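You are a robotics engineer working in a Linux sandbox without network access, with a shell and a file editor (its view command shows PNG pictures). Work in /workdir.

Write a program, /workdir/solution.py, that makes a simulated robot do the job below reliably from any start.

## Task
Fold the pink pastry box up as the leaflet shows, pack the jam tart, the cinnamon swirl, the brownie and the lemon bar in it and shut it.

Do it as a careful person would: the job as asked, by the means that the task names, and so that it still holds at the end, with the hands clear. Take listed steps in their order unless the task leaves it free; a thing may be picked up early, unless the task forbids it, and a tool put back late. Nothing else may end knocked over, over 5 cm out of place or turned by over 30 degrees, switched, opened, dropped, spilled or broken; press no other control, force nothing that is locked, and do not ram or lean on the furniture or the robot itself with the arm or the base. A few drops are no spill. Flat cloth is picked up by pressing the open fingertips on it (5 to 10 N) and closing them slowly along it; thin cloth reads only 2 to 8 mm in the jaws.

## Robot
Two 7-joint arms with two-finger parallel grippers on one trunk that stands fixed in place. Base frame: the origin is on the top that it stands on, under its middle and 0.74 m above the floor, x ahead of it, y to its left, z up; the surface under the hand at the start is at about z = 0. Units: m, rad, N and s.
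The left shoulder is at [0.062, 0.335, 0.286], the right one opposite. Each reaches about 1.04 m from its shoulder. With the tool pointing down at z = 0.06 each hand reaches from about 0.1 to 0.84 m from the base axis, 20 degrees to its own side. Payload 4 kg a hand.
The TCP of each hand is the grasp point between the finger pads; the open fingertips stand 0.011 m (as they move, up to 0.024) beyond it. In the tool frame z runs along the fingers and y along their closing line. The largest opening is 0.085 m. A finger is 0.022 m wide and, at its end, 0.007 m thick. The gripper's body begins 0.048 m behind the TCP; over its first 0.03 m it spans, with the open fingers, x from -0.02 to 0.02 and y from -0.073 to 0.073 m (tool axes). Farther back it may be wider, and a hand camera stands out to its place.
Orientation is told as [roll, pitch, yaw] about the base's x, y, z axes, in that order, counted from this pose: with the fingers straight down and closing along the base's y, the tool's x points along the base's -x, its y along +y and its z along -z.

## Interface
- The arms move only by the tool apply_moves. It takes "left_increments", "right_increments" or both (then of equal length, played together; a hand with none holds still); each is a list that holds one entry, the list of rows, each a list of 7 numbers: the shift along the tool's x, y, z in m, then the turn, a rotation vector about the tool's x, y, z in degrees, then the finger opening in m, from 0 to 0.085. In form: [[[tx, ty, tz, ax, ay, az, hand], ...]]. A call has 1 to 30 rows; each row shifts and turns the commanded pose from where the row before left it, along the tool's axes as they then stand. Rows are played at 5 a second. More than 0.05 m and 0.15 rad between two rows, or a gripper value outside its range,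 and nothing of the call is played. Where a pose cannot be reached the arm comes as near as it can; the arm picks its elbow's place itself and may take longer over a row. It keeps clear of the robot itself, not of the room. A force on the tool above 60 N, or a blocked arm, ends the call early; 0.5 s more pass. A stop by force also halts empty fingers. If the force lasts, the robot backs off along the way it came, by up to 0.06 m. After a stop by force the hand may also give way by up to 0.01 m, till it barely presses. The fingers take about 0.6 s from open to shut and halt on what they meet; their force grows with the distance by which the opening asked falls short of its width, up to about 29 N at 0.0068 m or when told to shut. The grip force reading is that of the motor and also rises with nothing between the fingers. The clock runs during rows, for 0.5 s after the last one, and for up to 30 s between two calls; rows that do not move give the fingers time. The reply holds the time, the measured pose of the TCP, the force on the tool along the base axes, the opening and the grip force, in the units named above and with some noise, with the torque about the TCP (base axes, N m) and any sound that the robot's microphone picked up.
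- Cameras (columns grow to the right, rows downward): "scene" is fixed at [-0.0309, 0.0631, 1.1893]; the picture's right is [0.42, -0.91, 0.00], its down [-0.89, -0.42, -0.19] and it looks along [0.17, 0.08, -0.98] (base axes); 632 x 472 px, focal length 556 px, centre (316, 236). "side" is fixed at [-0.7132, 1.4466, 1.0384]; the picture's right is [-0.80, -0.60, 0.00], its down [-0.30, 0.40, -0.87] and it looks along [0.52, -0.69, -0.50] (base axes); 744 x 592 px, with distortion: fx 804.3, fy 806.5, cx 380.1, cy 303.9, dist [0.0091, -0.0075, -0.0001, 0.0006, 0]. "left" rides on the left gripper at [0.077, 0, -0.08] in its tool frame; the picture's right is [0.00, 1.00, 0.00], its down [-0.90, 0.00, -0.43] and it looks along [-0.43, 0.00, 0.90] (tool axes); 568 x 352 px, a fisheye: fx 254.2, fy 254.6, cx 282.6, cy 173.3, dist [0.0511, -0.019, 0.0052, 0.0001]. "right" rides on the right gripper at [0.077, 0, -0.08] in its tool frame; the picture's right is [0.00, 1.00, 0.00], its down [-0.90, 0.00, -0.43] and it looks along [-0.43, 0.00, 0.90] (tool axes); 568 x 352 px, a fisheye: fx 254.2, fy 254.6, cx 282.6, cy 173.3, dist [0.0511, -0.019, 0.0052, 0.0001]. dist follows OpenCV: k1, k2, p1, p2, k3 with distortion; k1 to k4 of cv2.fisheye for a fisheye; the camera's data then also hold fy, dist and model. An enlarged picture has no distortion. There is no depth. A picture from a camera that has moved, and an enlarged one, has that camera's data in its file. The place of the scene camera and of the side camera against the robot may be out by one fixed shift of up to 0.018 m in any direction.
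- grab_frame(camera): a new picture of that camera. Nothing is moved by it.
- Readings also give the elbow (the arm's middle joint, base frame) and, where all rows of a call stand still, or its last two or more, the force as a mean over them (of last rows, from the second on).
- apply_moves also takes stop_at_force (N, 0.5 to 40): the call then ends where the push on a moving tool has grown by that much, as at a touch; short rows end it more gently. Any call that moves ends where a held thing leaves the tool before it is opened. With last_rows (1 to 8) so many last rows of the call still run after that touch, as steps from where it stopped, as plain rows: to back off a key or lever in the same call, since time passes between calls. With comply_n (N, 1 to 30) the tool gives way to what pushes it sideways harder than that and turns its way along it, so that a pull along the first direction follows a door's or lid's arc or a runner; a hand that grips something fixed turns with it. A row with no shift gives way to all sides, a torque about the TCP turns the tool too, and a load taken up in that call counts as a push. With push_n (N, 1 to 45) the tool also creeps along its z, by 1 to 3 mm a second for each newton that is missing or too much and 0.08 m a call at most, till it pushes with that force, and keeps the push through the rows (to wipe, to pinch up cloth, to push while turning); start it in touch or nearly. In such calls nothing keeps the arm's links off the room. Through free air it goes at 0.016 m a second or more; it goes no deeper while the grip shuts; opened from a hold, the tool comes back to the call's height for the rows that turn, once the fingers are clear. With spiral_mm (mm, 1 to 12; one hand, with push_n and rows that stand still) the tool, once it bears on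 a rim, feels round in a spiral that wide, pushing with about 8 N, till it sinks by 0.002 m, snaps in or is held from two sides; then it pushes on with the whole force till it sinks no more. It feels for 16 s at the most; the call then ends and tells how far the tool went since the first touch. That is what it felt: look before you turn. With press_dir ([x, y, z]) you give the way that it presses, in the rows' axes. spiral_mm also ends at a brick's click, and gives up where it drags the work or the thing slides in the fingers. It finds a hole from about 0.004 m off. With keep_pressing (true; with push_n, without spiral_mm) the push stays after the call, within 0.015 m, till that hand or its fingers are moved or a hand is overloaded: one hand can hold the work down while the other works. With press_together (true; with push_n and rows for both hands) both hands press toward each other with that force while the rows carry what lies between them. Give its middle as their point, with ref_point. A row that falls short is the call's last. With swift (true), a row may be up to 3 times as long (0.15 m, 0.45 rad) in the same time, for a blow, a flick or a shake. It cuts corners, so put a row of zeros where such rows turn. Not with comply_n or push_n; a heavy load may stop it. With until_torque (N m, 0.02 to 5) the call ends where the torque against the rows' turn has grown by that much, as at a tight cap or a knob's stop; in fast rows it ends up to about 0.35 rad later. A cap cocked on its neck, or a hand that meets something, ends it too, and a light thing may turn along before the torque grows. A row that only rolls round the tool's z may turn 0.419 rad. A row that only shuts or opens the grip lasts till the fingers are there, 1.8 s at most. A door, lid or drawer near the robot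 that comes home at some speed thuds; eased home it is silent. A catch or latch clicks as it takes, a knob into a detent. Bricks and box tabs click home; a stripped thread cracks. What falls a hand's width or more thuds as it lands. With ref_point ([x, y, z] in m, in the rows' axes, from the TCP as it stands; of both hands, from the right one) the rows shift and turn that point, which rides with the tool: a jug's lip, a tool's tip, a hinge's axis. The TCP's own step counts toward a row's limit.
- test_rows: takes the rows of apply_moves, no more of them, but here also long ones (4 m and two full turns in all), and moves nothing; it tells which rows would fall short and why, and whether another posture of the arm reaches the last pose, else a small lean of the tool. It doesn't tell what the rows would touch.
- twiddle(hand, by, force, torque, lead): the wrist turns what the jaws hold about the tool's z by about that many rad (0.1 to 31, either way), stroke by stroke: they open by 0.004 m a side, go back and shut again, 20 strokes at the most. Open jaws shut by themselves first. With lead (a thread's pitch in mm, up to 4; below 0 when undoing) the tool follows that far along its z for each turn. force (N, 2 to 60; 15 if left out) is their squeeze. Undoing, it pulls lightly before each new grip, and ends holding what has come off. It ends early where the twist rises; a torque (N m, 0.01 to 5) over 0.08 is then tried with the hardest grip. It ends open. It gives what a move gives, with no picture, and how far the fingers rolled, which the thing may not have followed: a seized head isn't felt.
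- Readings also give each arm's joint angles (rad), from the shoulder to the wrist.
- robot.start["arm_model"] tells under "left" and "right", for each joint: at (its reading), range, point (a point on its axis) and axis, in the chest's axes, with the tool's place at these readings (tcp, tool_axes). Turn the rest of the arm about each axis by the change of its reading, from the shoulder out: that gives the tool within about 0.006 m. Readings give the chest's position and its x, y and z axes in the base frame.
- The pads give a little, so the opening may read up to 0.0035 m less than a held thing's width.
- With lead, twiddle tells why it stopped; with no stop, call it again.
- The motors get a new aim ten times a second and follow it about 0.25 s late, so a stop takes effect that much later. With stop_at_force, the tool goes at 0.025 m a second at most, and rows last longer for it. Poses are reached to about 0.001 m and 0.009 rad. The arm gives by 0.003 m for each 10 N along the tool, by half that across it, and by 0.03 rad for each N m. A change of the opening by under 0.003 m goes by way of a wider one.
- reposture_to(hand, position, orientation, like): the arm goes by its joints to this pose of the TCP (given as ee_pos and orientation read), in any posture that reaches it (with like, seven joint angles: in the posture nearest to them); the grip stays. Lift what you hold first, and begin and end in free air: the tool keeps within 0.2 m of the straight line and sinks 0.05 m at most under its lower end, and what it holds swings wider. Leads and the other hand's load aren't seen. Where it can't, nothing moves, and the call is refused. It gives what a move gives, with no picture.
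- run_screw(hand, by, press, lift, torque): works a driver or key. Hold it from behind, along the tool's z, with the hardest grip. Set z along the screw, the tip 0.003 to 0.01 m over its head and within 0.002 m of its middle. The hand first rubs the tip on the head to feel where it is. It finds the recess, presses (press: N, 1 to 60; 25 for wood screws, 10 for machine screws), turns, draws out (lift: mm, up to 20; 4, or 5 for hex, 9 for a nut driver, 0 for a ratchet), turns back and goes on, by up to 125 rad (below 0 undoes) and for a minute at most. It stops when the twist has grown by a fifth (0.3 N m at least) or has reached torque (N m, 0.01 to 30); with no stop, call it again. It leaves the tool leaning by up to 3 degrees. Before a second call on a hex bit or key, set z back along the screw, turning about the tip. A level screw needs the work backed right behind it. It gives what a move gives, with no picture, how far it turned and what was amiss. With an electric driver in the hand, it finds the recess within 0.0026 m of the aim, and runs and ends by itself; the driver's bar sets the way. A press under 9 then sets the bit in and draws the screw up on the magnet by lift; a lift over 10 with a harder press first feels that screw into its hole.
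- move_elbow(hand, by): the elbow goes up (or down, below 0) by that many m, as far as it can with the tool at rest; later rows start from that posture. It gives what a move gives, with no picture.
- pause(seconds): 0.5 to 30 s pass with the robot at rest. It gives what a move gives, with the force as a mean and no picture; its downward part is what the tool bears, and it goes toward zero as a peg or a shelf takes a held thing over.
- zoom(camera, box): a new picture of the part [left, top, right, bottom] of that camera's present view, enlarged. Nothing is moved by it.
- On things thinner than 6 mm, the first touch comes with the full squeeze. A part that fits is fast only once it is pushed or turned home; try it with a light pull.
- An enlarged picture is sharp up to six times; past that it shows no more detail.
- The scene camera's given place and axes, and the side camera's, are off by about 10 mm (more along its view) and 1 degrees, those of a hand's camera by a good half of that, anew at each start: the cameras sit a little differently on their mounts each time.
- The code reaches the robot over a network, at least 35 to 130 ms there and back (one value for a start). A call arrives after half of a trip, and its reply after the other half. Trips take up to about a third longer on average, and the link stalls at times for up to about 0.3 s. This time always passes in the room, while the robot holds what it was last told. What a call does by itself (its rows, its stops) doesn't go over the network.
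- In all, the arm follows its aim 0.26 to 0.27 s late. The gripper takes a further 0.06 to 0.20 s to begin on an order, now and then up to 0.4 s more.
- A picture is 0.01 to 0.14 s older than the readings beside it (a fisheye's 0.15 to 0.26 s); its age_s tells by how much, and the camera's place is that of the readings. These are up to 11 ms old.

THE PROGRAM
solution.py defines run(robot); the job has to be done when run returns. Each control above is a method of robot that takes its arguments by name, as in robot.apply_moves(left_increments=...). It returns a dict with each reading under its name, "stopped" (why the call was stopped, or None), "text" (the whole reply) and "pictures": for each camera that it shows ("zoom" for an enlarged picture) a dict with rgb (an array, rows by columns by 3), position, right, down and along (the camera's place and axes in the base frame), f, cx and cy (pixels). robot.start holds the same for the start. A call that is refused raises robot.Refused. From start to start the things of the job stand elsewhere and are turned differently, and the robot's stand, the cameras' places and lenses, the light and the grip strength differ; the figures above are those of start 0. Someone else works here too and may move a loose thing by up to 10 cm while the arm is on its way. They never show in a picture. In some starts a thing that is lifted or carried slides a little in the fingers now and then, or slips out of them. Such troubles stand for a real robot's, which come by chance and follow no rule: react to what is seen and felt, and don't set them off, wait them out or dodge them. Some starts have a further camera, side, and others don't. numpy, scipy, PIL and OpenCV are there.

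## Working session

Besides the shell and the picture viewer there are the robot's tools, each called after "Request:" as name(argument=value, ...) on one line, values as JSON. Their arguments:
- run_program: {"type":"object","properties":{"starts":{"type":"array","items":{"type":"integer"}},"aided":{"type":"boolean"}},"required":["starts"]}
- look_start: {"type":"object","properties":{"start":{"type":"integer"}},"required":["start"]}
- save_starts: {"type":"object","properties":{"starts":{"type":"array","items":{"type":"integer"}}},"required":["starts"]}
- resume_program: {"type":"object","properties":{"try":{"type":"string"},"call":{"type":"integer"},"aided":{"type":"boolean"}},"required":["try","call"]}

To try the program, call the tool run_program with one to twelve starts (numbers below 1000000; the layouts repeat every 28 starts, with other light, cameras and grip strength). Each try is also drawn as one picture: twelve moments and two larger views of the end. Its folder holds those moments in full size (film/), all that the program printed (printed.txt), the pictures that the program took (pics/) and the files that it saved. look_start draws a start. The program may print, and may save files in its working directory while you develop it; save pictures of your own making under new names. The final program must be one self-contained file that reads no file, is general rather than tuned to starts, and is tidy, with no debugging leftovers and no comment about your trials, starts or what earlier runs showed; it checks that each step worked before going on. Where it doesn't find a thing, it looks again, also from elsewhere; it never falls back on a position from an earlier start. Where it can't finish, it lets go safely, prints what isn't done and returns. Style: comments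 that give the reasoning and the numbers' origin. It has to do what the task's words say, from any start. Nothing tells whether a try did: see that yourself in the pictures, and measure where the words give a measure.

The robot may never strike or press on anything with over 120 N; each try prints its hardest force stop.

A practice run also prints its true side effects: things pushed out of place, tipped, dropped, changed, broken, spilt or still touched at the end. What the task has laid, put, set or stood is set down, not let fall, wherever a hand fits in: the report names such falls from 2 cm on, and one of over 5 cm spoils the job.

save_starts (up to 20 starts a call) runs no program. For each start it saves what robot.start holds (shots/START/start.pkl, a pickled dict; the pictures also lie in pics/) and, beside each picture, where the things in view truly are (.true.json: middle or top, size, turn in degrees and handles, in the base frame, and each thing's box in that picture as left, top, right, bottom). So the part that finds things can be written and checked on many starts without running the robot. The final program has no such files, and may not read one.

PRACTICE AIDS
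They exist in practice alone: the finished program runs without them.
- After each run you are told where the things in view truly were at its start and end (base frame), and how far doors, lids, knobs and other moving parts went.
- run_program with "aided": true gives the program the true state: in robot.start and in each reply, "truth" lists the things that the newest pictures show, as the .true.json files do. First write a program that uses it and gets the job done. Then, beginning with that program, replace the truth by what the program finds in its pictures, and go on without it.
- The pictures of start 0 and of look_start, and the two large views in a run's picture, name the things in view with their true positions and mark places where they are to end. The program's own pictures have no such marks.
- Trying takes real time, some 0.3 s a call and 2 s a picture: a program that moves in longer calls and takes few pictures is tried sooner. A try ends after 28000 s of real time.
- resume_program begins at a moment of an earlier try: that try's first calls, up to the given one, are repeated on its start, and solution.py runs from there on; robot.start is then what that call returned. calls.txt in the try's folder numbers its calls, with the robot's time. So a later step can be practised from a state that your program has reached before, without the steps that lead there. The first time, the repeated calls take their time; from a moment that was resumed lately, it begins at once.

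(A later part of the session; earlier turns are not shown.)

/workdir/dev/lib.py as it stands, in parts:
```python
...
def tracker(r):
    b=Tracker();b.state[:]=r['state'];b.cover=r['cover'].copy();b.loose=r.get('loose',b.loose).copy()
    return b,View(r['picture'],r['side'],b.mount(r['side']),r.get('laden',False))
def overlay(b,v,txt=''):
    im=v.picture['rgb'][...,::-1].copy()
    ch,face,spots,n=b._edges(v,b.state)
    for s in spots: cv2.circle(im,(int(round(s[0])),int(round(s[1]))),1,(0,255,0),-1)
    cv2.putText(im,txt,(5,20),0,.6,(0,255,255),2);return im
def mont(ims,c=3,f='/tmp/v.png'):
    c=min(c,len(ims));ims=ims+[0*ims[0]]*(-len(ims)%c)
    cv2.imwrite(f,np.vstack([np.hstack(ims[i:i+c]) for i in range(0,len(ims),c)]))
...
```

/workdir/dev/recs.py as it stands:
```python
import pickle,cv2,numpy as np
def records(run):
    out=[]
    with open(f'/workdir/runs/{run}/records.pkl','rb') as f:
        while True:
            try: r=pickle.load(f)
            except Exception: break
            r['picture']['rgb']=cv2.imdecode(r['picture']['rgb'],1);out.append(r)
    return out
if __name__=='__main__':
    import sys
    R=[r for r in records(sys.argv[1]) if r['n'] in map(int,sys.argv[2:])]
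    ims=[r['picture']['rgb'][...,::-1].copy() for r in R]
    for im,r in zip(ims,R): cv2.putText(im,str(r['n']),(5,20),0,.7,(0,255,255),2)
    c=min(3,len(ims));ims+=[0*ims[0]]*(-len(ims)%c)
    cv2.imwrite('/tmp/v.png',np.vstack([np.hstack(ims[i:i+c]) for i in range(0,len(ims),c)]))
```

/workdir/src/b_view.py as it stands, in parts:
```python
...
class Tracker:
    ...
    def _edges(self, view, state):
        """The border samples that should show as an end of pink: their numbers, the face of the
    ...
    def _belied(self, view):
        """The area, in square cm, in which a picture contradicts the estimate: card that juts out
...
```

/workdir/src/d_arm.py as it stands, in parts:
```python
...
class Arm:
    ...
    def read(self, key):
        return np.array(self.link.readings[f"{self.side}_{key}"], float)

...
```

```bash
cd /workdir && for s in 4 2 8; do echo "--- $s"; cut -c1-200 runs/045_start$s/log.txt | grep -v -E "look (l|r|lr|rl) err \[[^]]*\] +\| *$" | grep -v -E " leg " | tail -n +6 | tail -42; done
```

```text
--- 4
[336 #149]   INSPECT r err [-1.1  1.3 -0.2] | Rs=85 Ls=78 Rfe=84 Lfe=85 | 
[336 #149] == raise the front wall real 345
[336 #149] choose front wall r [90.  0.] hold [  5.  55. 180.  12.] [319.5 123.8  18.8] -> stay (0.1s)
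[402 #178]   INSPECT r err [-0.3  0.6 -0.5] | Rs=83 Ls=78 Rfe=84 Lfe=85 F=42 T=29 I=9 | T+7
[402 #178] == lock the inner wall real 415
[402 #178] choose front wall r [180.   0.] hold [  3.5  58.5 225.   12. ] [320.5 124.4  18.5] -> stay (0.1s)
[408 #182]   look rl err [-0.1 -0.  -0.6]  | T+5
[415 #187]   look rl err [ 0.7  0.  -0.5]  | T+5
[459 #214]    TXT heard: click, click
[467 #220]   INSPECT r err [-0.6 -0.2 -0.3] |  | 
[467 #220] == fold in the back ears real 487
[467 #220] choose right back ear l [135.   0.] hold [-22. -30.  90.  12.] [321.5 123.6  18.7] -> [321.5  23.6  18.7] (8.5s)
[500 #231] choose right back ear l [180.   0.] hold [-22. -30.  90.  12.] [319.9  25.   18.2] -> stay (0.3s)
[547 #253]   INSPECT l err [-0.5 -0.2  0.1] | Rbe=85 | 
[547 #253] choose left back ear l [0. 0.] hold [ 22. -30.  90.  12.] [320.5  24.7  18.1] -> stay (0.1s)
[597 #275]   INSPECT l err [-1.  -0.7  0.2] | Rbe=84 Lbe=82 | 
[597 #275] == get hold of the lid real 637
[597 #275] choose flap l [270.   0.] hold [ -3.5 156.5  45.   12. ] [321.3  25.   18.2] -> [221.3   5.  -61.8] (5.5s)
[623 #286] choose flap l [270.   0.] hold [ -3.5 156.5  45.   12. ] [220.3   4.9 -62. ] -> stay (0.1s)
[688 #317]   INSPECT r err [-1.4  0.4  0.1] | Rbe=84 Lbe=82 Fl=46 | 
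[688 #317] == raise the back wall real 726
[688 #317] choose back wall r [0. 0.] hold [-25. -30. 270. -12.] [221.8   6.4 -61.9] -> stay (0.1s)
[747 #351]   INSPECT l err [ 0.6 -0.1 -0.5] | Rbe=84 Lbe=82 B=16 Fl=37 | 
[747 #351] == fold the lid's wings real 789
[747 #351] choose right wing r [180.   0.] hold [-55. 185.  90.  12.] [224.2   4.5 -61.5] -> stay (0.3s)
[771 #361]   look rl bel [5, 0] err [-0.6 -1.4 -0.7]  | 
[818 #381]   INSPECT l err [ 0.5  0.3 -0.7] | Rbe=84 Lbe=82 B=17 Fl=37 | 
[818 #381] choose left wing l [360.   0.] hold [ 47. 190. 180.  12.] [224.5   4.7 -61.7] -> stay (0.1s)
[877 #411]   INSPECT r err [-0.6  0.3 -0.7] | Rbe=84 Lbe=82 B=17 Fl=37 | 
[877 #411] == fold the lid's flap real 930
[877 #411] choose flap l [270.   0.] hold [ -3.5 136.5  45.   12. ] [223.9   5.6 -61.7] -> stay (0.1s)
[898 #420]   look lr FAILED bel [0, 48] err [-1.1 -2.8 -0.7]  | 
[898 #420] PRINT While trying to fold the lid's flap: the box is not as it was.
[905 #426] choose flap l [270.   0.] hold [ -3.5 136.5  45.   12. ] [223.5   4.5 -61.6] -> stay (0.1s)
[915 #435]   look lr FAILED bel [0, 48] err [-0.5 -3.6 -0.5]  | 
[915 #435] PRINT While trying to fold the lid's flap: the box is not as it was.
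[923 #441] choose flap l [270.   0.] hold [ -3.5 136.5  45.   12. ] [223.2   4.6 -61.6] -> stay (0.1s)
[933 #450]   look lr FAILED bel [0, 48] err [-0.6 -3.9 -0.5]  | 
[933 #450] PRINT While trying to fold the lid's flap: the box is not as it was.
[939 #454] PRINT Not done: fold the lid's flap; pack the pastries; shut the lid.
[943 #458] END real 1001
[943 #458] Rbe=84 Lbe=82 B=17 Fl=36 {'brownie': ([217.0, -31.0, 17.0], 0), 'lemon bar': ([300.0, -38.0, 17.0], 0), 'cinnamon swirl': ([288.0, -130.0, 17.0], 0), 'jam tart': ([205.0, -124.0, 17.0], 0)}
--- 2
[100 #45]   INSPECT l err [-1.   0.3 -0.4] | Ls=85 | 
[100 #45] choose right side l [180.   0.] hold [-47.   0.   0.  12.] [ 302.4 -317.1  -97.4] -> [ 262.4 -137.1 -187.4] (3.3s)
[122 #56] choose right side l [180.   0.] hold [-47.   0.   0.  12.] [ 262.1 -136.8 -187. ] -> stay (0.0s)
[188 #86]   INSPECT r err [1.1 2.3 0.1] | Rs=85 Ls=85 | 
[188 #86] == fold in the front ears real 199
[188 #86] choose right front ear l [  0. -12.] hold [-45.  50.   0.   0.] [ 261.6 -138.2 -186.9] -> [ 301.6 -138.2 -166.9] (5.0s)
[212 #97]   look l FAILED bel [68] err [-1.5  0.5  0.1]  | 
[212 #97] PRINT While trying to fold in the front ears: the box is not as it was.
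[221 #103] choose right front ear l [  0. -12.] hold [-45.  50.   0.   0.] [ 301.5 -137.9 -167.3] -> stay (0.4s)
[269 #125]   INSPECT l err [ 2.2  0.2 -0.1] | Rs=78 Ls=85 Rfe=84 | Rs+4
[269 #125] choose left front ear l [180. -12.] hold [ 25.  55. 270.  12.] [ 298.9 -138.7 -167.1] -> [ 298.9  -98.7 -137.1] (6.3s)
[281 #128]   look l FAILED bel [55] err [ 2.2  0.2 -0.1]  | Rs+4
[281 #128] PRINT While trying to fold in the front ears: the box is not as it was.
[289 #134] choose left front ear l [180. -12.] hold [ 25.  55. 270.  12.] [ 300.7 -138.6 -167. ] -> [ 300.7 -118.6 -137. ] (6.5s)
[300 #136]   look l FAILED bel [60] err [0.4 0.5 0. ]  | 
[300 #136] PRINT While trying to fold in the front ears: the box is not as it was.
[308 #142] choose left front ear l [180. -12.] hold [ 25.  55.  90. -12.] [ 300.9 -138.  -167. ] -> [ 300.9 -118.  -137. ] (7.0s)
[330 #152]   look l err [-0.  -0.1  0.1]  | Rs-7
[330 #152] choose left front ear l [180. -12.] hold [ 25.  55. 270.  12.] [ 304.  -119.9 -136.9] -> stay (0.2s)
[351 #162]   look lr bel [0, 8] err [0.2 0.4 0. ]  | 
[380 #174]   INSPECT l err [-1.   1.1  0. ] | Rs=86 Ls=75 Rfe=84 Lfe=84 | Ls+9
[380 #174] == raise the front wall real 402
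[380 #174] choose front wall l [270.   0.] hold [  0.  60. 270.  12.] [ 305.5 -119.1 -137. ] -> stay (0.2s)
[385 #178]   look lr err [-1.4  1.6  0.2]  | Ls+5
[392 #183]   look lr err [-0.7  2.1  0.3]  | Ls+5
[439 #203]   INSPECT l err [-1.1  0.3 -0.1] | Rs=84 Ls=75 Rfe=84 Lfe=84 F=45 T=20 I=16 | F-7 T+17 I-9
[439 #203] == lock the inner wall real 469
[439 #203] choose front wall l [0. 0.] hold [ -3.5  58.5 315.   12. ] [ 307.  -119.5 -137.1] -> stay (0.1s)
[446 #207]   look lr err [-0.8  0.3 -0.2]  | T+13 I-12
[453 #212]   look lr bel [0, 4] err [-0.8 -0.2 -0.1]  | T+11 I-12
[501 #241] PRINT While trying to lock the inner wall: the left hand met something.
[511 #247]   INSPECT r err [-0.9  0.2  0.4] | Rs=86 Ls=86 Rfe=85 Lfe=84 F=51 T=30 I=74 | F-5 T+25 I-22
[511 #247] choose front wall l [0. 0.] hold [  0.  64. 270.  22.] [ 305.7 -119.5 -136.6] -> stay (0.0s)
[520 #251]   look lr err [-1.   0.2  0.3]  | T+22 I-21
[528 #255] PRINT While trying to lock the inner wall: the holder has not landed where it should.
[537 #261]   look r err [-1.5  0.3  0.4]  | T+22 I-20
[537 #261] choose front wall l [0. 0.] hold [  0.  64. 270.  22.] [ 306.3 -119.3 -136.6] -> stay (0.0s)
[543 #265]   look lr err [-1.4  0.5  0.4]  | T+19 I-18
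[552 #269] PRINT While trying to lock the inner wall: the holder has not landed where it should.
[556 #273] PRINT Not done: lock the inner wall; fold in the back ears; get hold of the lid; raise the back wall; fold the lid's wings; fold the lid's flap; pack the pastries; shut the lid.
[561 #277] END real 601
[561 #277] Rs=86 Ls=86 Rfe=85 Lfe=84 F=51 T=30 I=74 {'brownie': ([365.0, 319.0, 17.0], 0), 'lemon bar': ([413.0, 386.0, 17.0], 0), 'cinnamon swirl': ([486.0, 329.0, 17.0], 0), 'jam tart': ([438.0, 260
--- 8
[730 #334]   look rl bel [0, 8] err [-0.2  1.1 -0.3]  | 
[772 #359]   INSPECT r err [-0.1  0.3 -0.1] | T=88 Rbe=83 Lbe=83 B=67 Fl=38 | 
[772 #359] == fold the lid's wings real 782
[772 #359] choose left wing r [360.   0.] hold [ 55. 185. 270. -12.] [ 392.2  118.7 -164.1] -> [ 392.2  138.7 -194.1] (6.6s)
[801 #370] choose left wing r [360.   0.] hold [ 55. 185.  90.  12.] [ 394.1  138.3 -194. ] -> stay (0.4s)
[820 #378] PRINT While trying to fold the lid's wings: the holder has not landed where it should.
[827 #384] choose left wing r [360.   0.] hold [ 55. 185.  90.  12.] [ 393.6  142.4 -193.9] -> stay (0.3s)
[838 #393]   look rl bel [2, 5] err [ 0.2 -2.5  0.5]  | Fl-21
[888 #413]   INSPECT l err [-0.3  1.8  0.1] | T=88 Rbe=82 Lbe=82 B=17 Fl=37 | 
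[888 #413] choose right wing l [180.   0.] hold [-47. 190.   0.  12.] [ 393.9  142.2 -193.9] -> stay (0.1s)
[907 #423]   look lr FAILED bel [0, 21] err [ 0.5 -1.3  0.1]  | Fl-14
[907 #423] PRINT While trying to fold the lid's wings: the box is not as it was.
[918 #429] choose right wing l [180.   0.] hold [-47. 190.   0.  12.] [ 395.3  144.8 -194.5] -> stay (0.1s)
[932 #438]   look lr FAILED bel [0, 24] err [ 0.6 -2.4  0.5]  | Fl-12
[932 #438] PRINT While trying to fold the lid's wings: the box is not as it was.
[942 #444] choose right wing l [180.   0.] hold [-47. 190.   0.  12.] [ 395.8  145.1 -194.7] -> stay (0.1s)
[949 #448]   look lr err [0.3 0.1 0.3]  | Fl-4
[956 #453]   look lr bel [0, 18] err [ 0.9 -1.9  0.3]  | Fl-10
[1000 #473]   INSPECT r err [ 0.7 -0.4  0.5] | T=88 Rbe=82 Lbe=82 B=17 Fl=37 | 
[1000 #473] == fold the lid's flap real 1017
[1000 #473] choose flap r [270.   0.] hold [ -5. 140.   0.  12.] [ 396.4  145.6 -194.5] -> [ 396.4  145.6 -174.5] (7.7s)
[1030 #484] choose flap r [270.   0.] hold [ -5. 140.   0.  12.] [ 396.9  146.3 -174.4] -> stay (0.1s)
[1048 #494]   look rl err [ 0.8 -2.3 -0.3]  | Fl-4
[1076 #506]   INSPECT l err [ 0.6  0.7 -0.3] | T=88 Rbe=82 Lbe=82 B=16 Fl=67 | 
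[1076 #506] == pack the pastries real 1092
[1076 #506] choose take [ 195.  -194.    39.1   36.     0.    40. ] l [-15.   0.] hold None [ 397.5  144.2 -174.3] -> stay (0.0s)
[1085 #509]   locate brownie True err [ 2.  0. -2.] true [ 195. -192.   35.] 0.017 0
[1111 #525]   locate brownie True err [-1.5 -0.  -2. ] true [441. 160. 170.] 0.011 0
[1111 #525] choose take [ 269.  -154.    39.8  126.     0.    34. ] l [-15.   0.] hold None [ 397.9  145.  -174.6] -> stay (0.0s)
[1116 #527]   locate lemon bar False err [ 1. -1. -1.] true [ 268. -153.  -53.] 0.017 0
[1116 #527] PRINT While trying to pack the pastries: the lemon bar is not where it was.
[1132 #535]   locate lemon bar True err [ 2. -2. -1.] true [ 268. -153.  -53.] 0.017 0
[1132 #535] choose take [ 270.  -155.    39.8  126.     0.    34. ] l [-15.   0.] hold None [ 397.8  145.  -174.5] -> stay (0.0s)
[1136 #537]   locate lemon bar False err [ 2. -2. -1.] true [ 268. -153.  -53.] 0.017 0
[1136 #537] PRINT While trying to pack the pastries: the lemon bar is not where it was.
[1152 #545]   locate lemon bar True err [ 1. -1. -1.] true [ 268. -153.  -53.] 0.017 0
[1152 #545] choose take [ 269.  -154.    39.8  126.     0.    34. ] l [-15.   0.] hold None [ 397.6  145.  -174.4] -> stay (0.0s)
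[1155 #547]   locate lemon bar False err [ 1. -1. -1.] true [ 268. -153.  -53.] 0.017 0
[1155 #547] PRINT While trying to pack the pastries: the lemon bar is not where it was.
[1161 #551] PRINT Not done: pack the pastries; shut the lid.
[1165 #555] END real 1168
[1165 #555] T=88 Rbe=82 Lbe=82 B=16 Fl=67 {'brownie': ([-44.0, -10.0, 11.0], 0), 'lemon bar': ([160.0, 283.0, 17.0], 0), 'cinnamon swirl': ([129.0, 369.0, 17.0], 0), 'jam tart': ([206.0, 402.0, 17.0],
```

```bash
cd /workdir && cat > dev/bel.py <<'EOF'
exec(open('/workdir/dev/lib.py').read())
ims=[]
for a in sys.argv[1:]:
    run,n=a.split(':')
    r=[r for r in records(run) if r['n']==int(n)][0]
    b,v=tracker(r)
    im=overlay(b,v,f"{a[4:]} {r['side']} bel {b._belied(v):.0f}")
    pk=(v.pink>0.4)&(v.lit>0.9); wd=v.wood>0.6
    m=np.zeros_like(im);m[pk]=(255,0,255);m[wd]=(0,128,200)
    ch,face,spots,nn=b._edges(v,b.state)
    for s in spots: cv2.circle(m,(int(round(s[0])),int(round(s[1]))),1,(0,255,0),-1)
    ims+=[im,m]
mont(ims,2 if len(ims)<5 else 4)
EOF
python3 dev/bel.py 045_start13:180 045_start4:420 045_start2:97 045_start8:423
```

```text
(no output)
```

View /tmp/v.png

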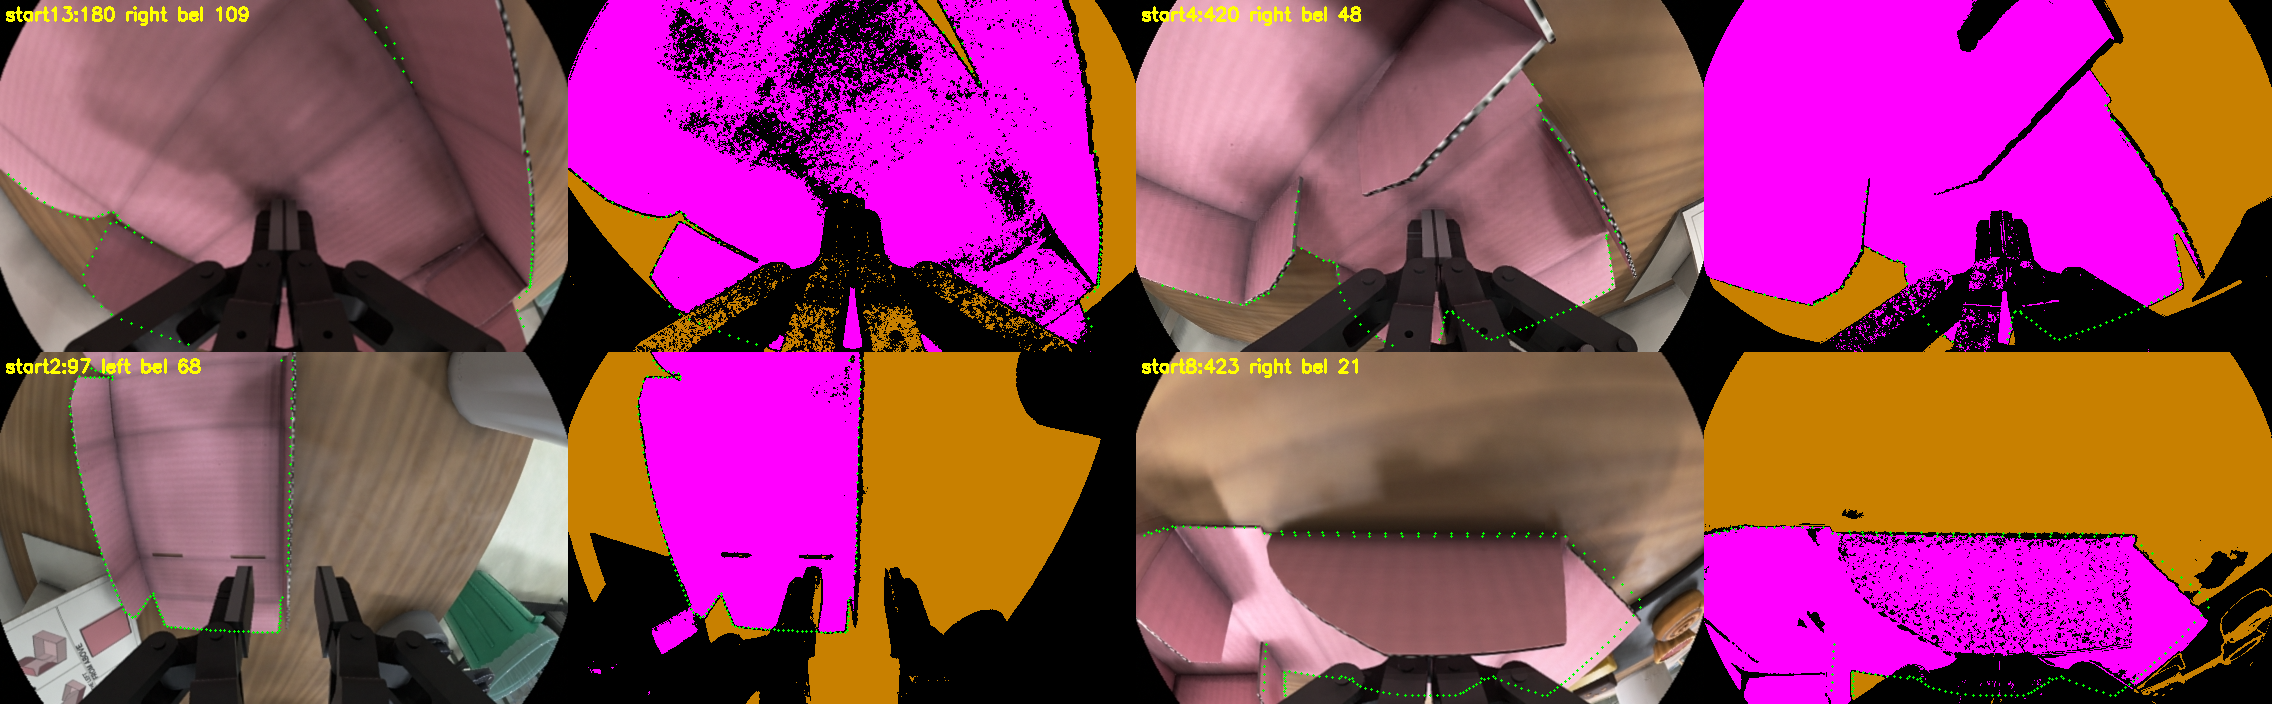

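```bash
cd /workdir && echo S2; awk -F'[# ]' '$2>=183 && $2<=256' runs/045_start2/verbose.txt | cut -d'|' -f1 | cut -c1-170; echo S19;  awk -F'[# ]' '$2>=30 && $2<=48' runs/045_start19/verbose.txt | cut -d'|' -f1| cut -c1-170; echo S7;  awk -F'[# ]' '$2>=20 && $2<=25' runs/045_start7/verbose.txt | cut -c1-190
```

```text
S2
#185 394 descend l [   1.2 -196.4   70.2] F [-1.6  0.2 -1.6] g 0.1/20   
#186 397 descend l [  -0.7 -193.1    4. ] F [ 0.3  0.2 -0.1] g 0.1/20   
#187 398 touch_dow l [  -1.1 -194.    -0.2] F [-0.8 -0.3  1. ] g 0.1/20  STOP 
#188 400 lift_edge l [  -0.3 -189.4    0. ] F [-0.6 -0.4 -0.4] g 0.1/20  STOP 
#189 402 perform l [  -0.4 -189.2    0. ] F [ 0.6 -4.2  2.2] g 0.1/17   
#190 404 lift_edge l [  -1.4 -188.1   13. ] F [ 0.3 -5.4  0.7] g 0.1/17 Rs=86 Ls=75 Rfe=84 Lfe=84 F=3 T=4 I=4  
#191 407 lift_edge l [  -1.  -181.7   31.2] F [ 0.2 -5.9  1.2] g 0.1/17 Rs=86 Ls=75 Rfe=84 Lfe=84 F=3 T=14 I=14  
#192 410 lift_edge l [  -0.7 -166.7   45.7] F [-1.  -3.1  2.7] g 0.1/17 Rs=86 Ls=75 Rfe=84 Lfe=84 T=25 I=31  
#193 411 move l [   1.6 -194.9   50.2] F [0.4 0.6 1.2] g 0.1/20 Rs=86 Ls=75 Rfe=84 Lfe=84 T=6 I=9  
#194 413 move l [   1.4 -197.4    3. ] F [ 0.4  1.  -0.1] g 0.1/20   
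#195 420 move l [ -0.3 -55.1  74.5] F [0.4 0.3 2.4] g 0.1/17 Rs=84 Ls=75 Lfe=93 F=82 T=40 I=30  
#196 431 fold l [ -0.3 -55.1  74.2] F [-0.1  0.1  2. ] g 0.1/17   
#197 433 move l [  -0.1 -159.4   74.6] F [-0.1 -1.3  0.5] g 0.1/20 Rs=84 Ls=75 Rfe=84 Lfe=84 F=46 T=20 I=16  
#198 434 fold l [   0.2 -159.   127. ] F [-0.   0.   0.7] g 0.1/20   
#199 435 rise l [   0.3 -159.1  126.7] F [0.3 0.8 0.4] g 0.1/20   
#200 436 fold r [ -1.5  50.8 125.1] F [ 0.4  0.3 -0.6] g 0.0/22 Rs=84 Ls=75 Rfe=84 Lfe=84 F=45 T=20 I=16  
#201 437 rise r [ -1.4  50.8 125.1] F [0.5 0.5 0.2] g 0.0/22   
#202 439 travel l [  11.4 -130.7  157.5] F [-0.7 -0.4 -0.5] g 0.1/20   
#204 443 travel r [ -1.2  56.8 125.3] F [-0.3 -0.2  0.2] g 0.0/21   
#205 446 travel l [  -2.8 -164.2  134.5] F [-0.1 -0.   0.7] g 60.6/0   
#208 448 descend r [ 0.1 57.5 73.3] F [-0.2  0.3  0. ] g 0.0/22   
#209 452 descend r [ 0.7 55.4  6. ] F [-0.1 -0.1 -0.2] g 0.0/22   
#210 453 pin r [ 0.1 55.6  3.5] F [ 1.5  0.3 15.4] g 0.0/17   
#214 455 descend l [  -0.5 -165.2   77.9] F [-0.6  0.5  0.3] g 60.6/0   
#215 457 descend l [  -2.  -165.1   65.9] F [-0.6  0.3 -0.6] g 60.6/0   
#216 459 move l [  -2.8 -122.2   77.8] F [ 0.2 -1.1  1.1] g 60.6/0 Rs=84 Ls=75 Rfe=86 Lfe=84 F=68 T=23 I=17  
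#217 461 move l [ -2.6 -81.9  78.8] F [-0.8 -0.5 -0.1] g 60.6/0 Rs=83 Ls=76 Rfe=93 Lfe=97 T=26 I=19  
#218 462 move l [ -1.9 -67.7  70.2] F [ 0.6 -2.   1.3] g 64.2/0 Rs=83 Ls=79 Rfe=114 Lfe=105 F=93 T=38 I=28  
#219 464 move l [ -2.1 -62.1  58.7] F [0.7 1.9 7.4] g 66.6/3 Rs=83 Ls=82 Rfe=104 Lfe=106 F=92 T=35 I=49  
#220 464 move l [ -2.2 -60.9  50.5] F [0.6 3.1 7.6] g 67.3/4 Rs=84 Ls=85 Rfe=99 Lfe=102 T=34 I=65  
#221 466 move l [ -3.5 -52.1  46.3] F [ 0.9 -0.   0.5] g 36.0/0 Rs=87 Ls=87 T=40 I=74  
#222 467 move l [ -2.8 -53.7  29.3] F [-0.9  0.4  0.7] g 33.3/0 Rs=86 Ls=87 T=43 I=95  
#223 469 move l [ -3.1 -55.1  18.9] F [0.2 0.5 1.1] g 27.9/1 Rs=87 Ls=87 T=41 I=109  
#224 470 move l [ -2.9 -58.4  18.9] F [-2.9 -1.4 -0.8] g 20.8/3 Rs=87 Ls=87 T=42 I=116  
#225 473 move l [ -1.5 -64.6  18.4] F [-3.9  0.2  0.9] g 6.2/4 Rs=88 Ls=88 T=55 I=125  
#226 475 move l [ -0.5 -64.7  16.7] F [-1.1  1.3  5.2] g 6.2/6 Rs=88 Ls=88 T=55 I=124  
#227 476 move l [ -1.1 -60.6   8.1] F [ 1.1  1.5 -0.8] g 20.5/0 Rs=88 Ls=88 T=46 I=120  
#228 479 move l [ -1.6 -57.2  18.7] F [ 0.6 -2.2 -0.3] g 21.0/2 Rs=88 Ls=88 T=43 I=116  
#229 481 move l [ -1.7 -64.3  17.3] F [-1.6  1.8 -0.7] g 6.4/5 Rs=88 Ls=88 T=55 I=125  
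#230 483 move l [ -1.7 -64.6  16. ] F [-1.6  0.8  4.9] g 6.4/4 Rs=88 Ls=88 T=55 I=124  
#231 485 move l [ -2.9 -59.6   9.9] F [-0.5  0.9  0.6] g 20.4/0 Rs=88 Ls=88 T=46 I=119  
#232 486 move l [ -1.6 -58.4  19.6] F [-0.   1.1  0.8] g 20.4/0 Rs=88 Ls=88 T=43 I=116  
#233 489 move l [ -1.5 -64.7  17.7] F [-1.6  2.5  1.6] g 6.4/6 Rs=88 Ls=88 T=55 I=125  
#234 490 move l [ -1.5 -64.9  16.6] F [-0.8  1.8  6.9] g 6.4/6 Rs=88 Ls=88 T=55 I=124  
#235 492 move l [ -2.  -59.5   8.6] F [0.1 1.  0.6] g 21.2/0 Rs=88 Ls=88 T=46 I=118  
#236 494 move l [ -1.1 -63.8  64.7] F [ 0.3  0.3 -0.2] g 21.0/0 Rs=86 Ls=86 Rfe=86 Lfe=85 F=57 T=31 I=78  
#237 495 perform l [ -1.2 -63.7  65.6] F [-0.9  0.4  1.4] g 0.1/22 Rs=86 Ls=86 Rfe=85 Lfe=84 F=51 T=31 I=76  
#238 497 perform l [ -1.8 -64.   60.2] F [-1.  -0.3  0.1] g 0.1/22 Rs=87 Ls=87 Rfe=85 Lfe=85 F=50 T=32 I=82 STOP 
#239 498 perform l [ -0.9 -62.7  55.7] F [-0.2 -3.1 14.1] g 0.1/22 F=51 T=33 I=86  
#240 500 move l [ -2.1 -65.7  57.9] F [ 0.4 -0.3  1.1] g 20.7/0 Rfe=94 Lfe=94 F=57 T=32 I=84  
#241 501 move l [ -2.  -64.   56.8] F [ 0.2 -1.1  3.2] g 20.7/0 Rfe=94 Lfe=94 F=58 T=31 I=85 STOP 
#242 502 let_go l [ -2.8 -63.3 134.4] F [-0.   0.3  0.3] g 20.7/0 Rs=86 Ls=86 Rfe=94 Lfe=84 F=51 T=30 I=74  
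#243 504 rise l [ -2.8 -63.6 134.2] F [0.1 0.6 0.4] g 20.7/0   
#244 505 let_go r [ -1.   55.7 128. ] F [ 0.3  0.8 -0.9] g 0.0/22 Rs=86 Ls=86 Rfe=85 Lfe=84 F=51 T=30 I=74  
#245 506 rise r [ -0.7  55.6 127.5] F [-0.6 -0.3  0. ] g 0.0/22   
#246 511 travel r [ 61.3  87.2 162.9] F [ 0.2 -0.6  0.7] g 0.0/22   
#248 518 travel r [ -2.2  55.4 128.9] F [0.4 0.  0.1] g 0.0/21   
#249 520 travel l [ -1.6 -82.3 132.2] F [-0.5 -0.2 -1.4] g 70.0/0   
#252 522 descend r [-0.8 56.  71.4] F [-0.9 -0.5  0. ] g 0.0/22   
#253 525 descend r [-1.3 53.9  7.2] F [0.9 0.1 0.3] g 0.0/22   
#254 527 pin r [-1.8 54.2  5.2] F [ 2.1 -0.2 14.7] g 0.0/17   
#255 528 pin r [-1.8 54.2  5.3] F [ 1.  -0.5 13.9] g 0.0/17   
#256 529 let_go l [  0.1 -80.8 182.8] F [-0.3 -0.9 -0.6] g 70.0/0   
S19
#30 73 descend l [-57.5   1.1  71.4] F [0.3 0.1 0.7] g 0.0/20   
#31 76 descend l [-59.6  -0.3   6.3] F [-0.5  0.1 -0.4] g 0.0/19   
#32 78 pin l [-59.5  -0.3   3.5] F [-1.4 -1.6 13.5] g 0.0/15   
#36 80 descend r [154.1  -2.2  69.8] F [-0.5  0.3  0.1] g 0.0/20   
#37 84 descend r [152.5   2.1   6.8] F [-0.1 -0.5  0.7] g 0.0/20   
#38 85 touch_dow r [151.8   1.8  -0.2] F [-0.1 -0.5  0. ] g 0.0/19  STOP 
#39 87 lift_edge r [146.1   2.9  -0.1] F [ 1.  -0.1 -0.4] g 0.0/14  STOP 
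#40 88 perform r [146.    2.9  -0.2] F [5.4 0.1 1. ] g 0.0/14   
#41 90 lift_edge r [144.6   2.7  13.6] F [ 3.6  1.1 -1. ] g 0.0/14 Rs=14  
#42 94 lift_edge r [136.5   2.4  30.6] F [ 4.2 -0.4  1.3] g 0.0/15 Rs=34  
#43 96 lift_edge r [122.2   2.7  45.2] F [3.8 0.1 3.3] g 0.0/14 Rs=56  
#44 98 move r [152.   -0.2  47.2] F [ 0.3  0.1 -0.4] g 0.0/19 Rs=24  
#45 99 move r [151.4   1.    4.1] F [-0.1 -0.6  0. ] g 0.0/20   
#46 101 move r [137.3   1.1  12.1] F [1.2 0.6 0.2] g 0.0/14 Rs=34 STOP 
#47 102 let_go r [137.8   1.6 126.4] F [-0.3  0.2 -0.4] g 0.0/20 Rs=24  
#48 104 rise r [137.9   1.5 126. ] F [0.1 0.4 0.7] g 0.0/19   
S7
#21 47 descend l [-56.4   1.5  72.7] F [-0.7 -0.4 -0.1] g 0.0/29   | [262 219  95] q [ 13  26  -2 127 -13  47 -18]
#22 51 descend l [-59.1   0.5   6.2] F [ 0.9 -0.1 -0.8] g 0.0/28   | [262 222  28] q [ 12  37  -3 130 -14  34 -14]
#23 53 pin l [-59.8   1.    5.5] F [ 0.2  0.5 15.1] g 0.0/25   | [263 222  28] q [ 12  37  -3 130 -14  33 -14]
#24 54 pin l [-59.8   1.    5.5] F [-0.2 -0.7 13.6] g 0.0/26   | [263 222  28] q [ 12  37  -3 130 -14  33 -14]
#25 55 let_go r [156.9  -0.2 178.9] F [ 0.  -0.8  0.6] g 0.3/28   | [139  37 203] q [ 99  17  27 109  -9  56 -10]
```

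```bash
cd /workdir && echo S8; awk -F'[# ]' '$2>=330 && $2<=393' runs/045_start8/verbose.txt | cut -d'|' -f1 | cut -c1-170; echo S4;  awk -F'[# ]' '$2>=183 && $2<=216' runs/045_start4/verbose.txt | cut -d'|' -f1| cut -c1-170
```

```text
S8
#330 724 descend l [-24.9 -22.6  72.1] F [-0.2 -0.2  1. ] g 0.0/20   
#331 728 descend l [-24.5 -21.8   5.3] F [-0.2  0.2  0.4] g 0.0/20   
#332 730 pin l [-25.2 -21.2   3.7] F [ 0.8 -2.  14.9] g 0.0/14   
#336 732 descend r [  1.1 260.7  77. ] F [-0.  -0.1 -0.4] g 59.9/0   
#337 735 descend r [  1.2 261.4   4.9] F [-0.6 -0.2  0.6] g 59.9/0   
#338 738 move r [  1.8 248.4  18.8] F [ 1.8 -0.8  0.4] g 1.9/18 T=88 Rbe=83 Lbe=83 L=2 Fl=87  
#339 738 perform r [  1.6 248.5  18.7] F [-0.1 -1.1  0. ] g 1.9/17   
#340 740 perform r [  0.9 240.   65.8] F [-0.9 -4.2 -2.3] g 1.9/18 T=88 Rbe=83 Lbe=83 L=6 Fl=70  
#341 742 perform r [  0.9 220.4 107.8] F [-0.3 -3.9 -2.2] g 1.9/18 T=88 Rbe=83 Lbe=83 L=11 Fl=55  
#342 744 perform r [  0.6 190.9 145. ] F [-1.8 -1.7 -3. ] g 1.9/17 T=88 Rbe=83 Lbe=86 L=8 Fl=41  
#343 746 perform r [  0.2 153.1 172.4] F [ 0.7 -1.9 -3. ] g 1.9/17 T=88 Rbe=83 Lbe=88 L=7 Fl=26  
#344 747 perform r [ -0.3 108.8 190.5] F [-0.9 -0.  -4. ] g 1.9/18 T=88 Rbe=83 B=72 L=6 Fl=11  
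#345 749 perform r [ -0.4  63.5 203.6] F [-1.   1.  -5.1] g 1.9/18 b=4 T=88 Rbe=83 B=83 L=6 Fl=-2  
#346 753 fold r [ -0.1  64.7 203.9] F [-0.1  1.  -4. ] g 1.9/18 b=4 T=88 Rbe=83 B=83 L=5 Fl=-2  
#347 755 perform r [  0.5 111.7 203.5] F [-0.5 -1.3 -3.4] g 1.9/18 b=7 T=88 Rbe=83 Lbe=88 B=67 L=3 Fl=13  
#348 756 perform r [  0.7 157.2 189.3] F [-0.8 -3.8 -4.9] g 1.9/18 b=8 T=88 Rbe=83 Lbe=87 B=67 L=2 Fl=29  
#349 758 perform r [  1.9 192.2 161.7] F [-0.6 -5.2 -5. ] g 1.9/18 b=8 T=88 Rbe=83 Lbe=86 B=67 Fl=43  
#350 760 perform r [ -2.1 217.4 124.1] F [-0.6 -8.1 -4.7] g 1.9/18 b=4 T=88 Rbe=83 Lbe=84 B=67 Fl=56  
#351 762 perform r [  1.3 235.2  79.5] F [-1.3 -1.4  0.6] g 1.9/17 T=88 Rbe=83 Lbe=83 B=67 Fl=68  
#352 764 perform r [ -2.2 247.2  32.9] F [-0.2 -1.8 -0.5] g 1.9/18 T=88 Rbe=83 Lbe=83 B=67 Fl=84  
#353 765 perform r [ -2.5 248.7  33.9] F [-0.2  0.8  0.1] g 40.2/0 T=88 Rbe=83 Lbe=83 B=67 Fl=54  
#354 766 fold r [ -1.9 247.8 127.4] F [0.1 0.7 0. ] g 40.2/0 T=88 Rbe=83 Lbe=83 B=67 Fl=38  
#355 767 rise r [ -1.9 247.9 127.2] F [-0.1 -0.1 -1.1] g 40.2/0   
#356 768 fold l [-24.4 -26.3 120.5] F [ 0.2 -0.1 -0.5] g 0.0/19   
#357 770 rise l [-24.3 -26.2 120.2] F [-0.1 -0.2  0. ] g 0.0/19   
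#358 772 travel r [ 74.6 106.3 156.9] F [-0.5 -0.5 -1.1] g 40.2/0   
#360 783 travel r [246.3 526.9 358.9] F [-0.5  0.4  0.1] g 40.2/0 T=88 Rbe=83 Lbe=83 B=17 Fl=38  
#361 790 travel l [-80.7   2.5 126.1] F [0.  0.4 0.3] g 30.1/0   
#363 791 descend l [-80.9  -0.5  72.6] F [-0.   1.   0.1] g 30.1/0   
#364 794 descend l [-82.6   0.4  23. ] F [ 0.2 -0.4  0.4] g 30.1/0   
#365 795 carry l [-81.4   0.1  22.1] F [0.4 0.2 0. ] g 2.1/18 T=88 Rbe=83 Lbe=83 B=16 Fl=38  
#366 797 carry l [-80.9   0.4  22.6] F [0.1 0.2 0.3] g 2.1/18 T=88 Rbe=82 Lbe=83 B=16 Fl=38  
#367 798 carry l [-80.9   0.4  23.4] F [0.9 0.6 0.9] g 29.9/0   
#368 800 carry l [-80.7   0.8 127.3] F [-0.3 -0.1  0.1] g 29.9/0   
#369 801 rise l [-80.7   0.9 126.5] F [0.3 0.8 0.4] g 29.9/0   
#371 808 travel l [ 54.6 190.1 125.8] F [-0.3 -0.1 -0.2] g 0.0/19 T=88 Rbe=82 Lbe=83 B=16 Fl=37  
#372 811 travel r [-140.3  200.1  125. ] F [-0.3  1.1 -0.6] g 0.0/19   
#375 813 descend l [ 55.2 191.9  71.7] F [0.1 0.2 0.3] g 0.0/20   
#376 816 descend l [ 54.5 188.2   7.4] F [ 0.1 -0.6  2.6] g 0.0/14 b=16 T=88 Rbe=82 Lbe=82 B=16 L=3 Fl=37  
#377 818 pin l [ 54.3 188.    6.4] F [ 2.  -2.5 14. ] g 0.0/14 b=16 T=88 Rbe=82 Lbe=82 B=16 L=3 Fl=43  
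#378 820 pin l [ 54.1 187.9   5.9] F [ 1.1 -3.5 13.8] g 0.0/15 b=16 T=88 Rbe=82 Lbe=82 B=16 L=2 Fl=53  
#379 821 let_go r [-141.6  198.2  175.6] F [ 1.  -1.2  0.5] g 0.0/20 b=16 T=88 Rbe=82 Lbe=82 B=16 L=2 Fl=62  
#380 823 rise r [-141.9  199.3  175.3] F [-0.5  0.6 -0.6] g 0.0/19 b=16 T=88 Rbe=82 Lbe=82 B=16 Fl=74  
#381 824 let_go l [ 53.2 195.5 117.6] F [-0.1  0.4 -0.2] g 0.0/20 T=88 Rbe=82 Lbe=82 B=16 Fl=37  
#382 825 rise l [ 53.3 195.6 117.2] F [ 0.2 -0.   0. ] g 0.0/19   
#383 827 travel l [ 20.4 118.4 156.4] F [-0.1 -0.3 -0.5] g 0.0/19   
#385 830 travel l [ 55.2 189.4 126.7] F [0.9 1.3 0.1] g 0.0/20   
#386 831 travel r [-141.8  200.7  125.9] F [-0.5  0.5  0.5] g 0.0/20   
#389 833 descend l [ 56.2 191.6  70.4] F [ 0.9 -0.1 -0.8] g 0.0/19   
#390 837 descend l [ 53.7 188.5   7. ] F [-0.6  0.7 -0.1] g 0.0/19 b=14 T=88 Rbe=82 Lbe=82 B=16 Fl=37  
#391 838 pin l [ 53.5 187.6   3.6] F [ 3.  -1.7 14.9] g 0.0/14 b=16 T=88 Rbe=82 Lbe=82 B=16 Fl=59  
S4
#183 410 descend l [ 1.  57.3 71. ] F [-0.4 -0.2  0.2] g 0.0/24   
#184 413 descend l [-0.5 54.1  5.9] F [0.5 0.9 0. ] g 0.0/24   
#185 415 pin l [ 0.1 53.9  3.5] F [-1.2  0.3 14.7] g 0.0/20   
#189 417 descend r [  -0.7 -164.7   81. ] F [-0.6 -0.2 -0.3] g 59.8/0   
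#190 418 descend r [  -0.  -165.1   64.9] F [-0.4 -0.7  0.3] g 59.8/0   
#191 420 move r [  -0.7 -122.    74.9] F [-1.  -0.1  0.6] g 59.8/0 Rs=82 Ls=78 Rfe=85 Lfe=85 F=66 T=34 I=10  
#192 423 move r [  0.5 -81.9  76.2] F [ 0.4 -0.3  1. ] g 59.8/0 Rs=82 Ls=79 Rfe=94 Lfe=97 T=37 I=11  
#193 424 move r [  0.2 -68.8  67.6] F [-0.9 -2.2  2.5] g 63.8/0 Rs=82 Ls=82 Rfe=102 Lfe=103 F=92 T=53 I=17  
#194 426 move r [  0.4 -64.2  53.1] F [-1.1  0.3  4.5] g 65.2/1 Rs=86 Ls=86 Rfe=99 Lfe=100 T=50 I=47  
#195 427 move r [  0.5 -65.8  44.2] F [-0.3 -0.2  2.4] g 64.8/0 Rs=87 Ls=87 Rfe=94 Lfe=94 T=61 I=55  
#196 428 move r [  0.2 -51.7  43.7] F [-0.3 -0.4  1.6] g 36.5/1 Rs=87 Ls=87 F=88 T=65 I=50  
#197 429 move r [  0.7 -53.2  27.6] F [0.6 0.1 2.1] g 34.3/0 T=83 I=55  
#198 430 move r [  0.1 -55.6  15.9] F [0.6 1.7 0.9] g 26.9/1 T=98 I=55  
#199 431 move r [ -0.6 -58.7  17.2] F [-0.3  0.2  0.1] g 18.8/1 T=99 I=63  
#200 434 move r [ -0.2 -64.6  18.3] F [-1.   0.5  1. ] g 6.3/6 T=75 I=106  
#201 435 move r [ -0.1 -64.5  17.5] F [-2.1 -1.   8.5] g 7.1/7 T=85 I=95  
#202 437 move r [ -0.9 -57.8   8.2] F [-0.1 -0.2 -0.1] g 20.2/0 T=86 I=94  
#203 439 move r [  0.7 -57.8  18.2] F [ 0.6 -2.3 -1.1] g 21.0/1 T=86 I=94  
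#204 442 move r [ -1.4 -65.5  17.9] F [1.  0.3 0.7] g 6.6/4 T=86 I=94  
#205 443 move r [ -0.8 -65.2  16.8] F [-2.6 -1.7  6.2] g 6.6/4   
#206 445 move r [ -0.4 -58.2   8.7] F [ 0.1 -0.1 -0.7] g 21.0/0 T=86 I=93  
#207 447 move r [ -1.5 -58.4  19.4] F [ 0.4 -0.3  0.8] g 21.0/0   
#208 449 move r [ -0.7 -65.5  18. ] F [ 0.1  0.6 -0.2] g 6.5/4 T=86 I=95  
#209 451 move r [ -0.4 -65.5  16.9] F [-0.3  0.2  6.2] g 6.9/5 T=86 I=94  
#210 453 move r [ -1.5 -58.3   8.4] F [-1.6 -0.8  0.2] g 20.7/0 T=86 I=93  
#211 454 move r [ -0.9 -64.2  67.1] F [-0.   0.2  0.4] g 20.3/0   
#212 456 perform r [ -0.8 -64.4  65.8] F [ 0.5 -0.7  0.5] g 0.0/24   
#213 458 perform r [ -1.2 -64.2  56.1] F [-0.4 -0.4  0.9] g 0.0/24 T=87 I=92 STOP 
#214 459 perform r [ -0.9 -63.   55.2] F [-3.3 -0.8 15.2] g 0.0/20   
#215 460 fold r [ -1.8 -65.7 119.3] F [0.1 0.1 0.6] g 0.0/24   
#216 462 rise r [ -1.8 -66.2 119. ] F [-0.1  0.8  0.3] g 0.0/25   
```

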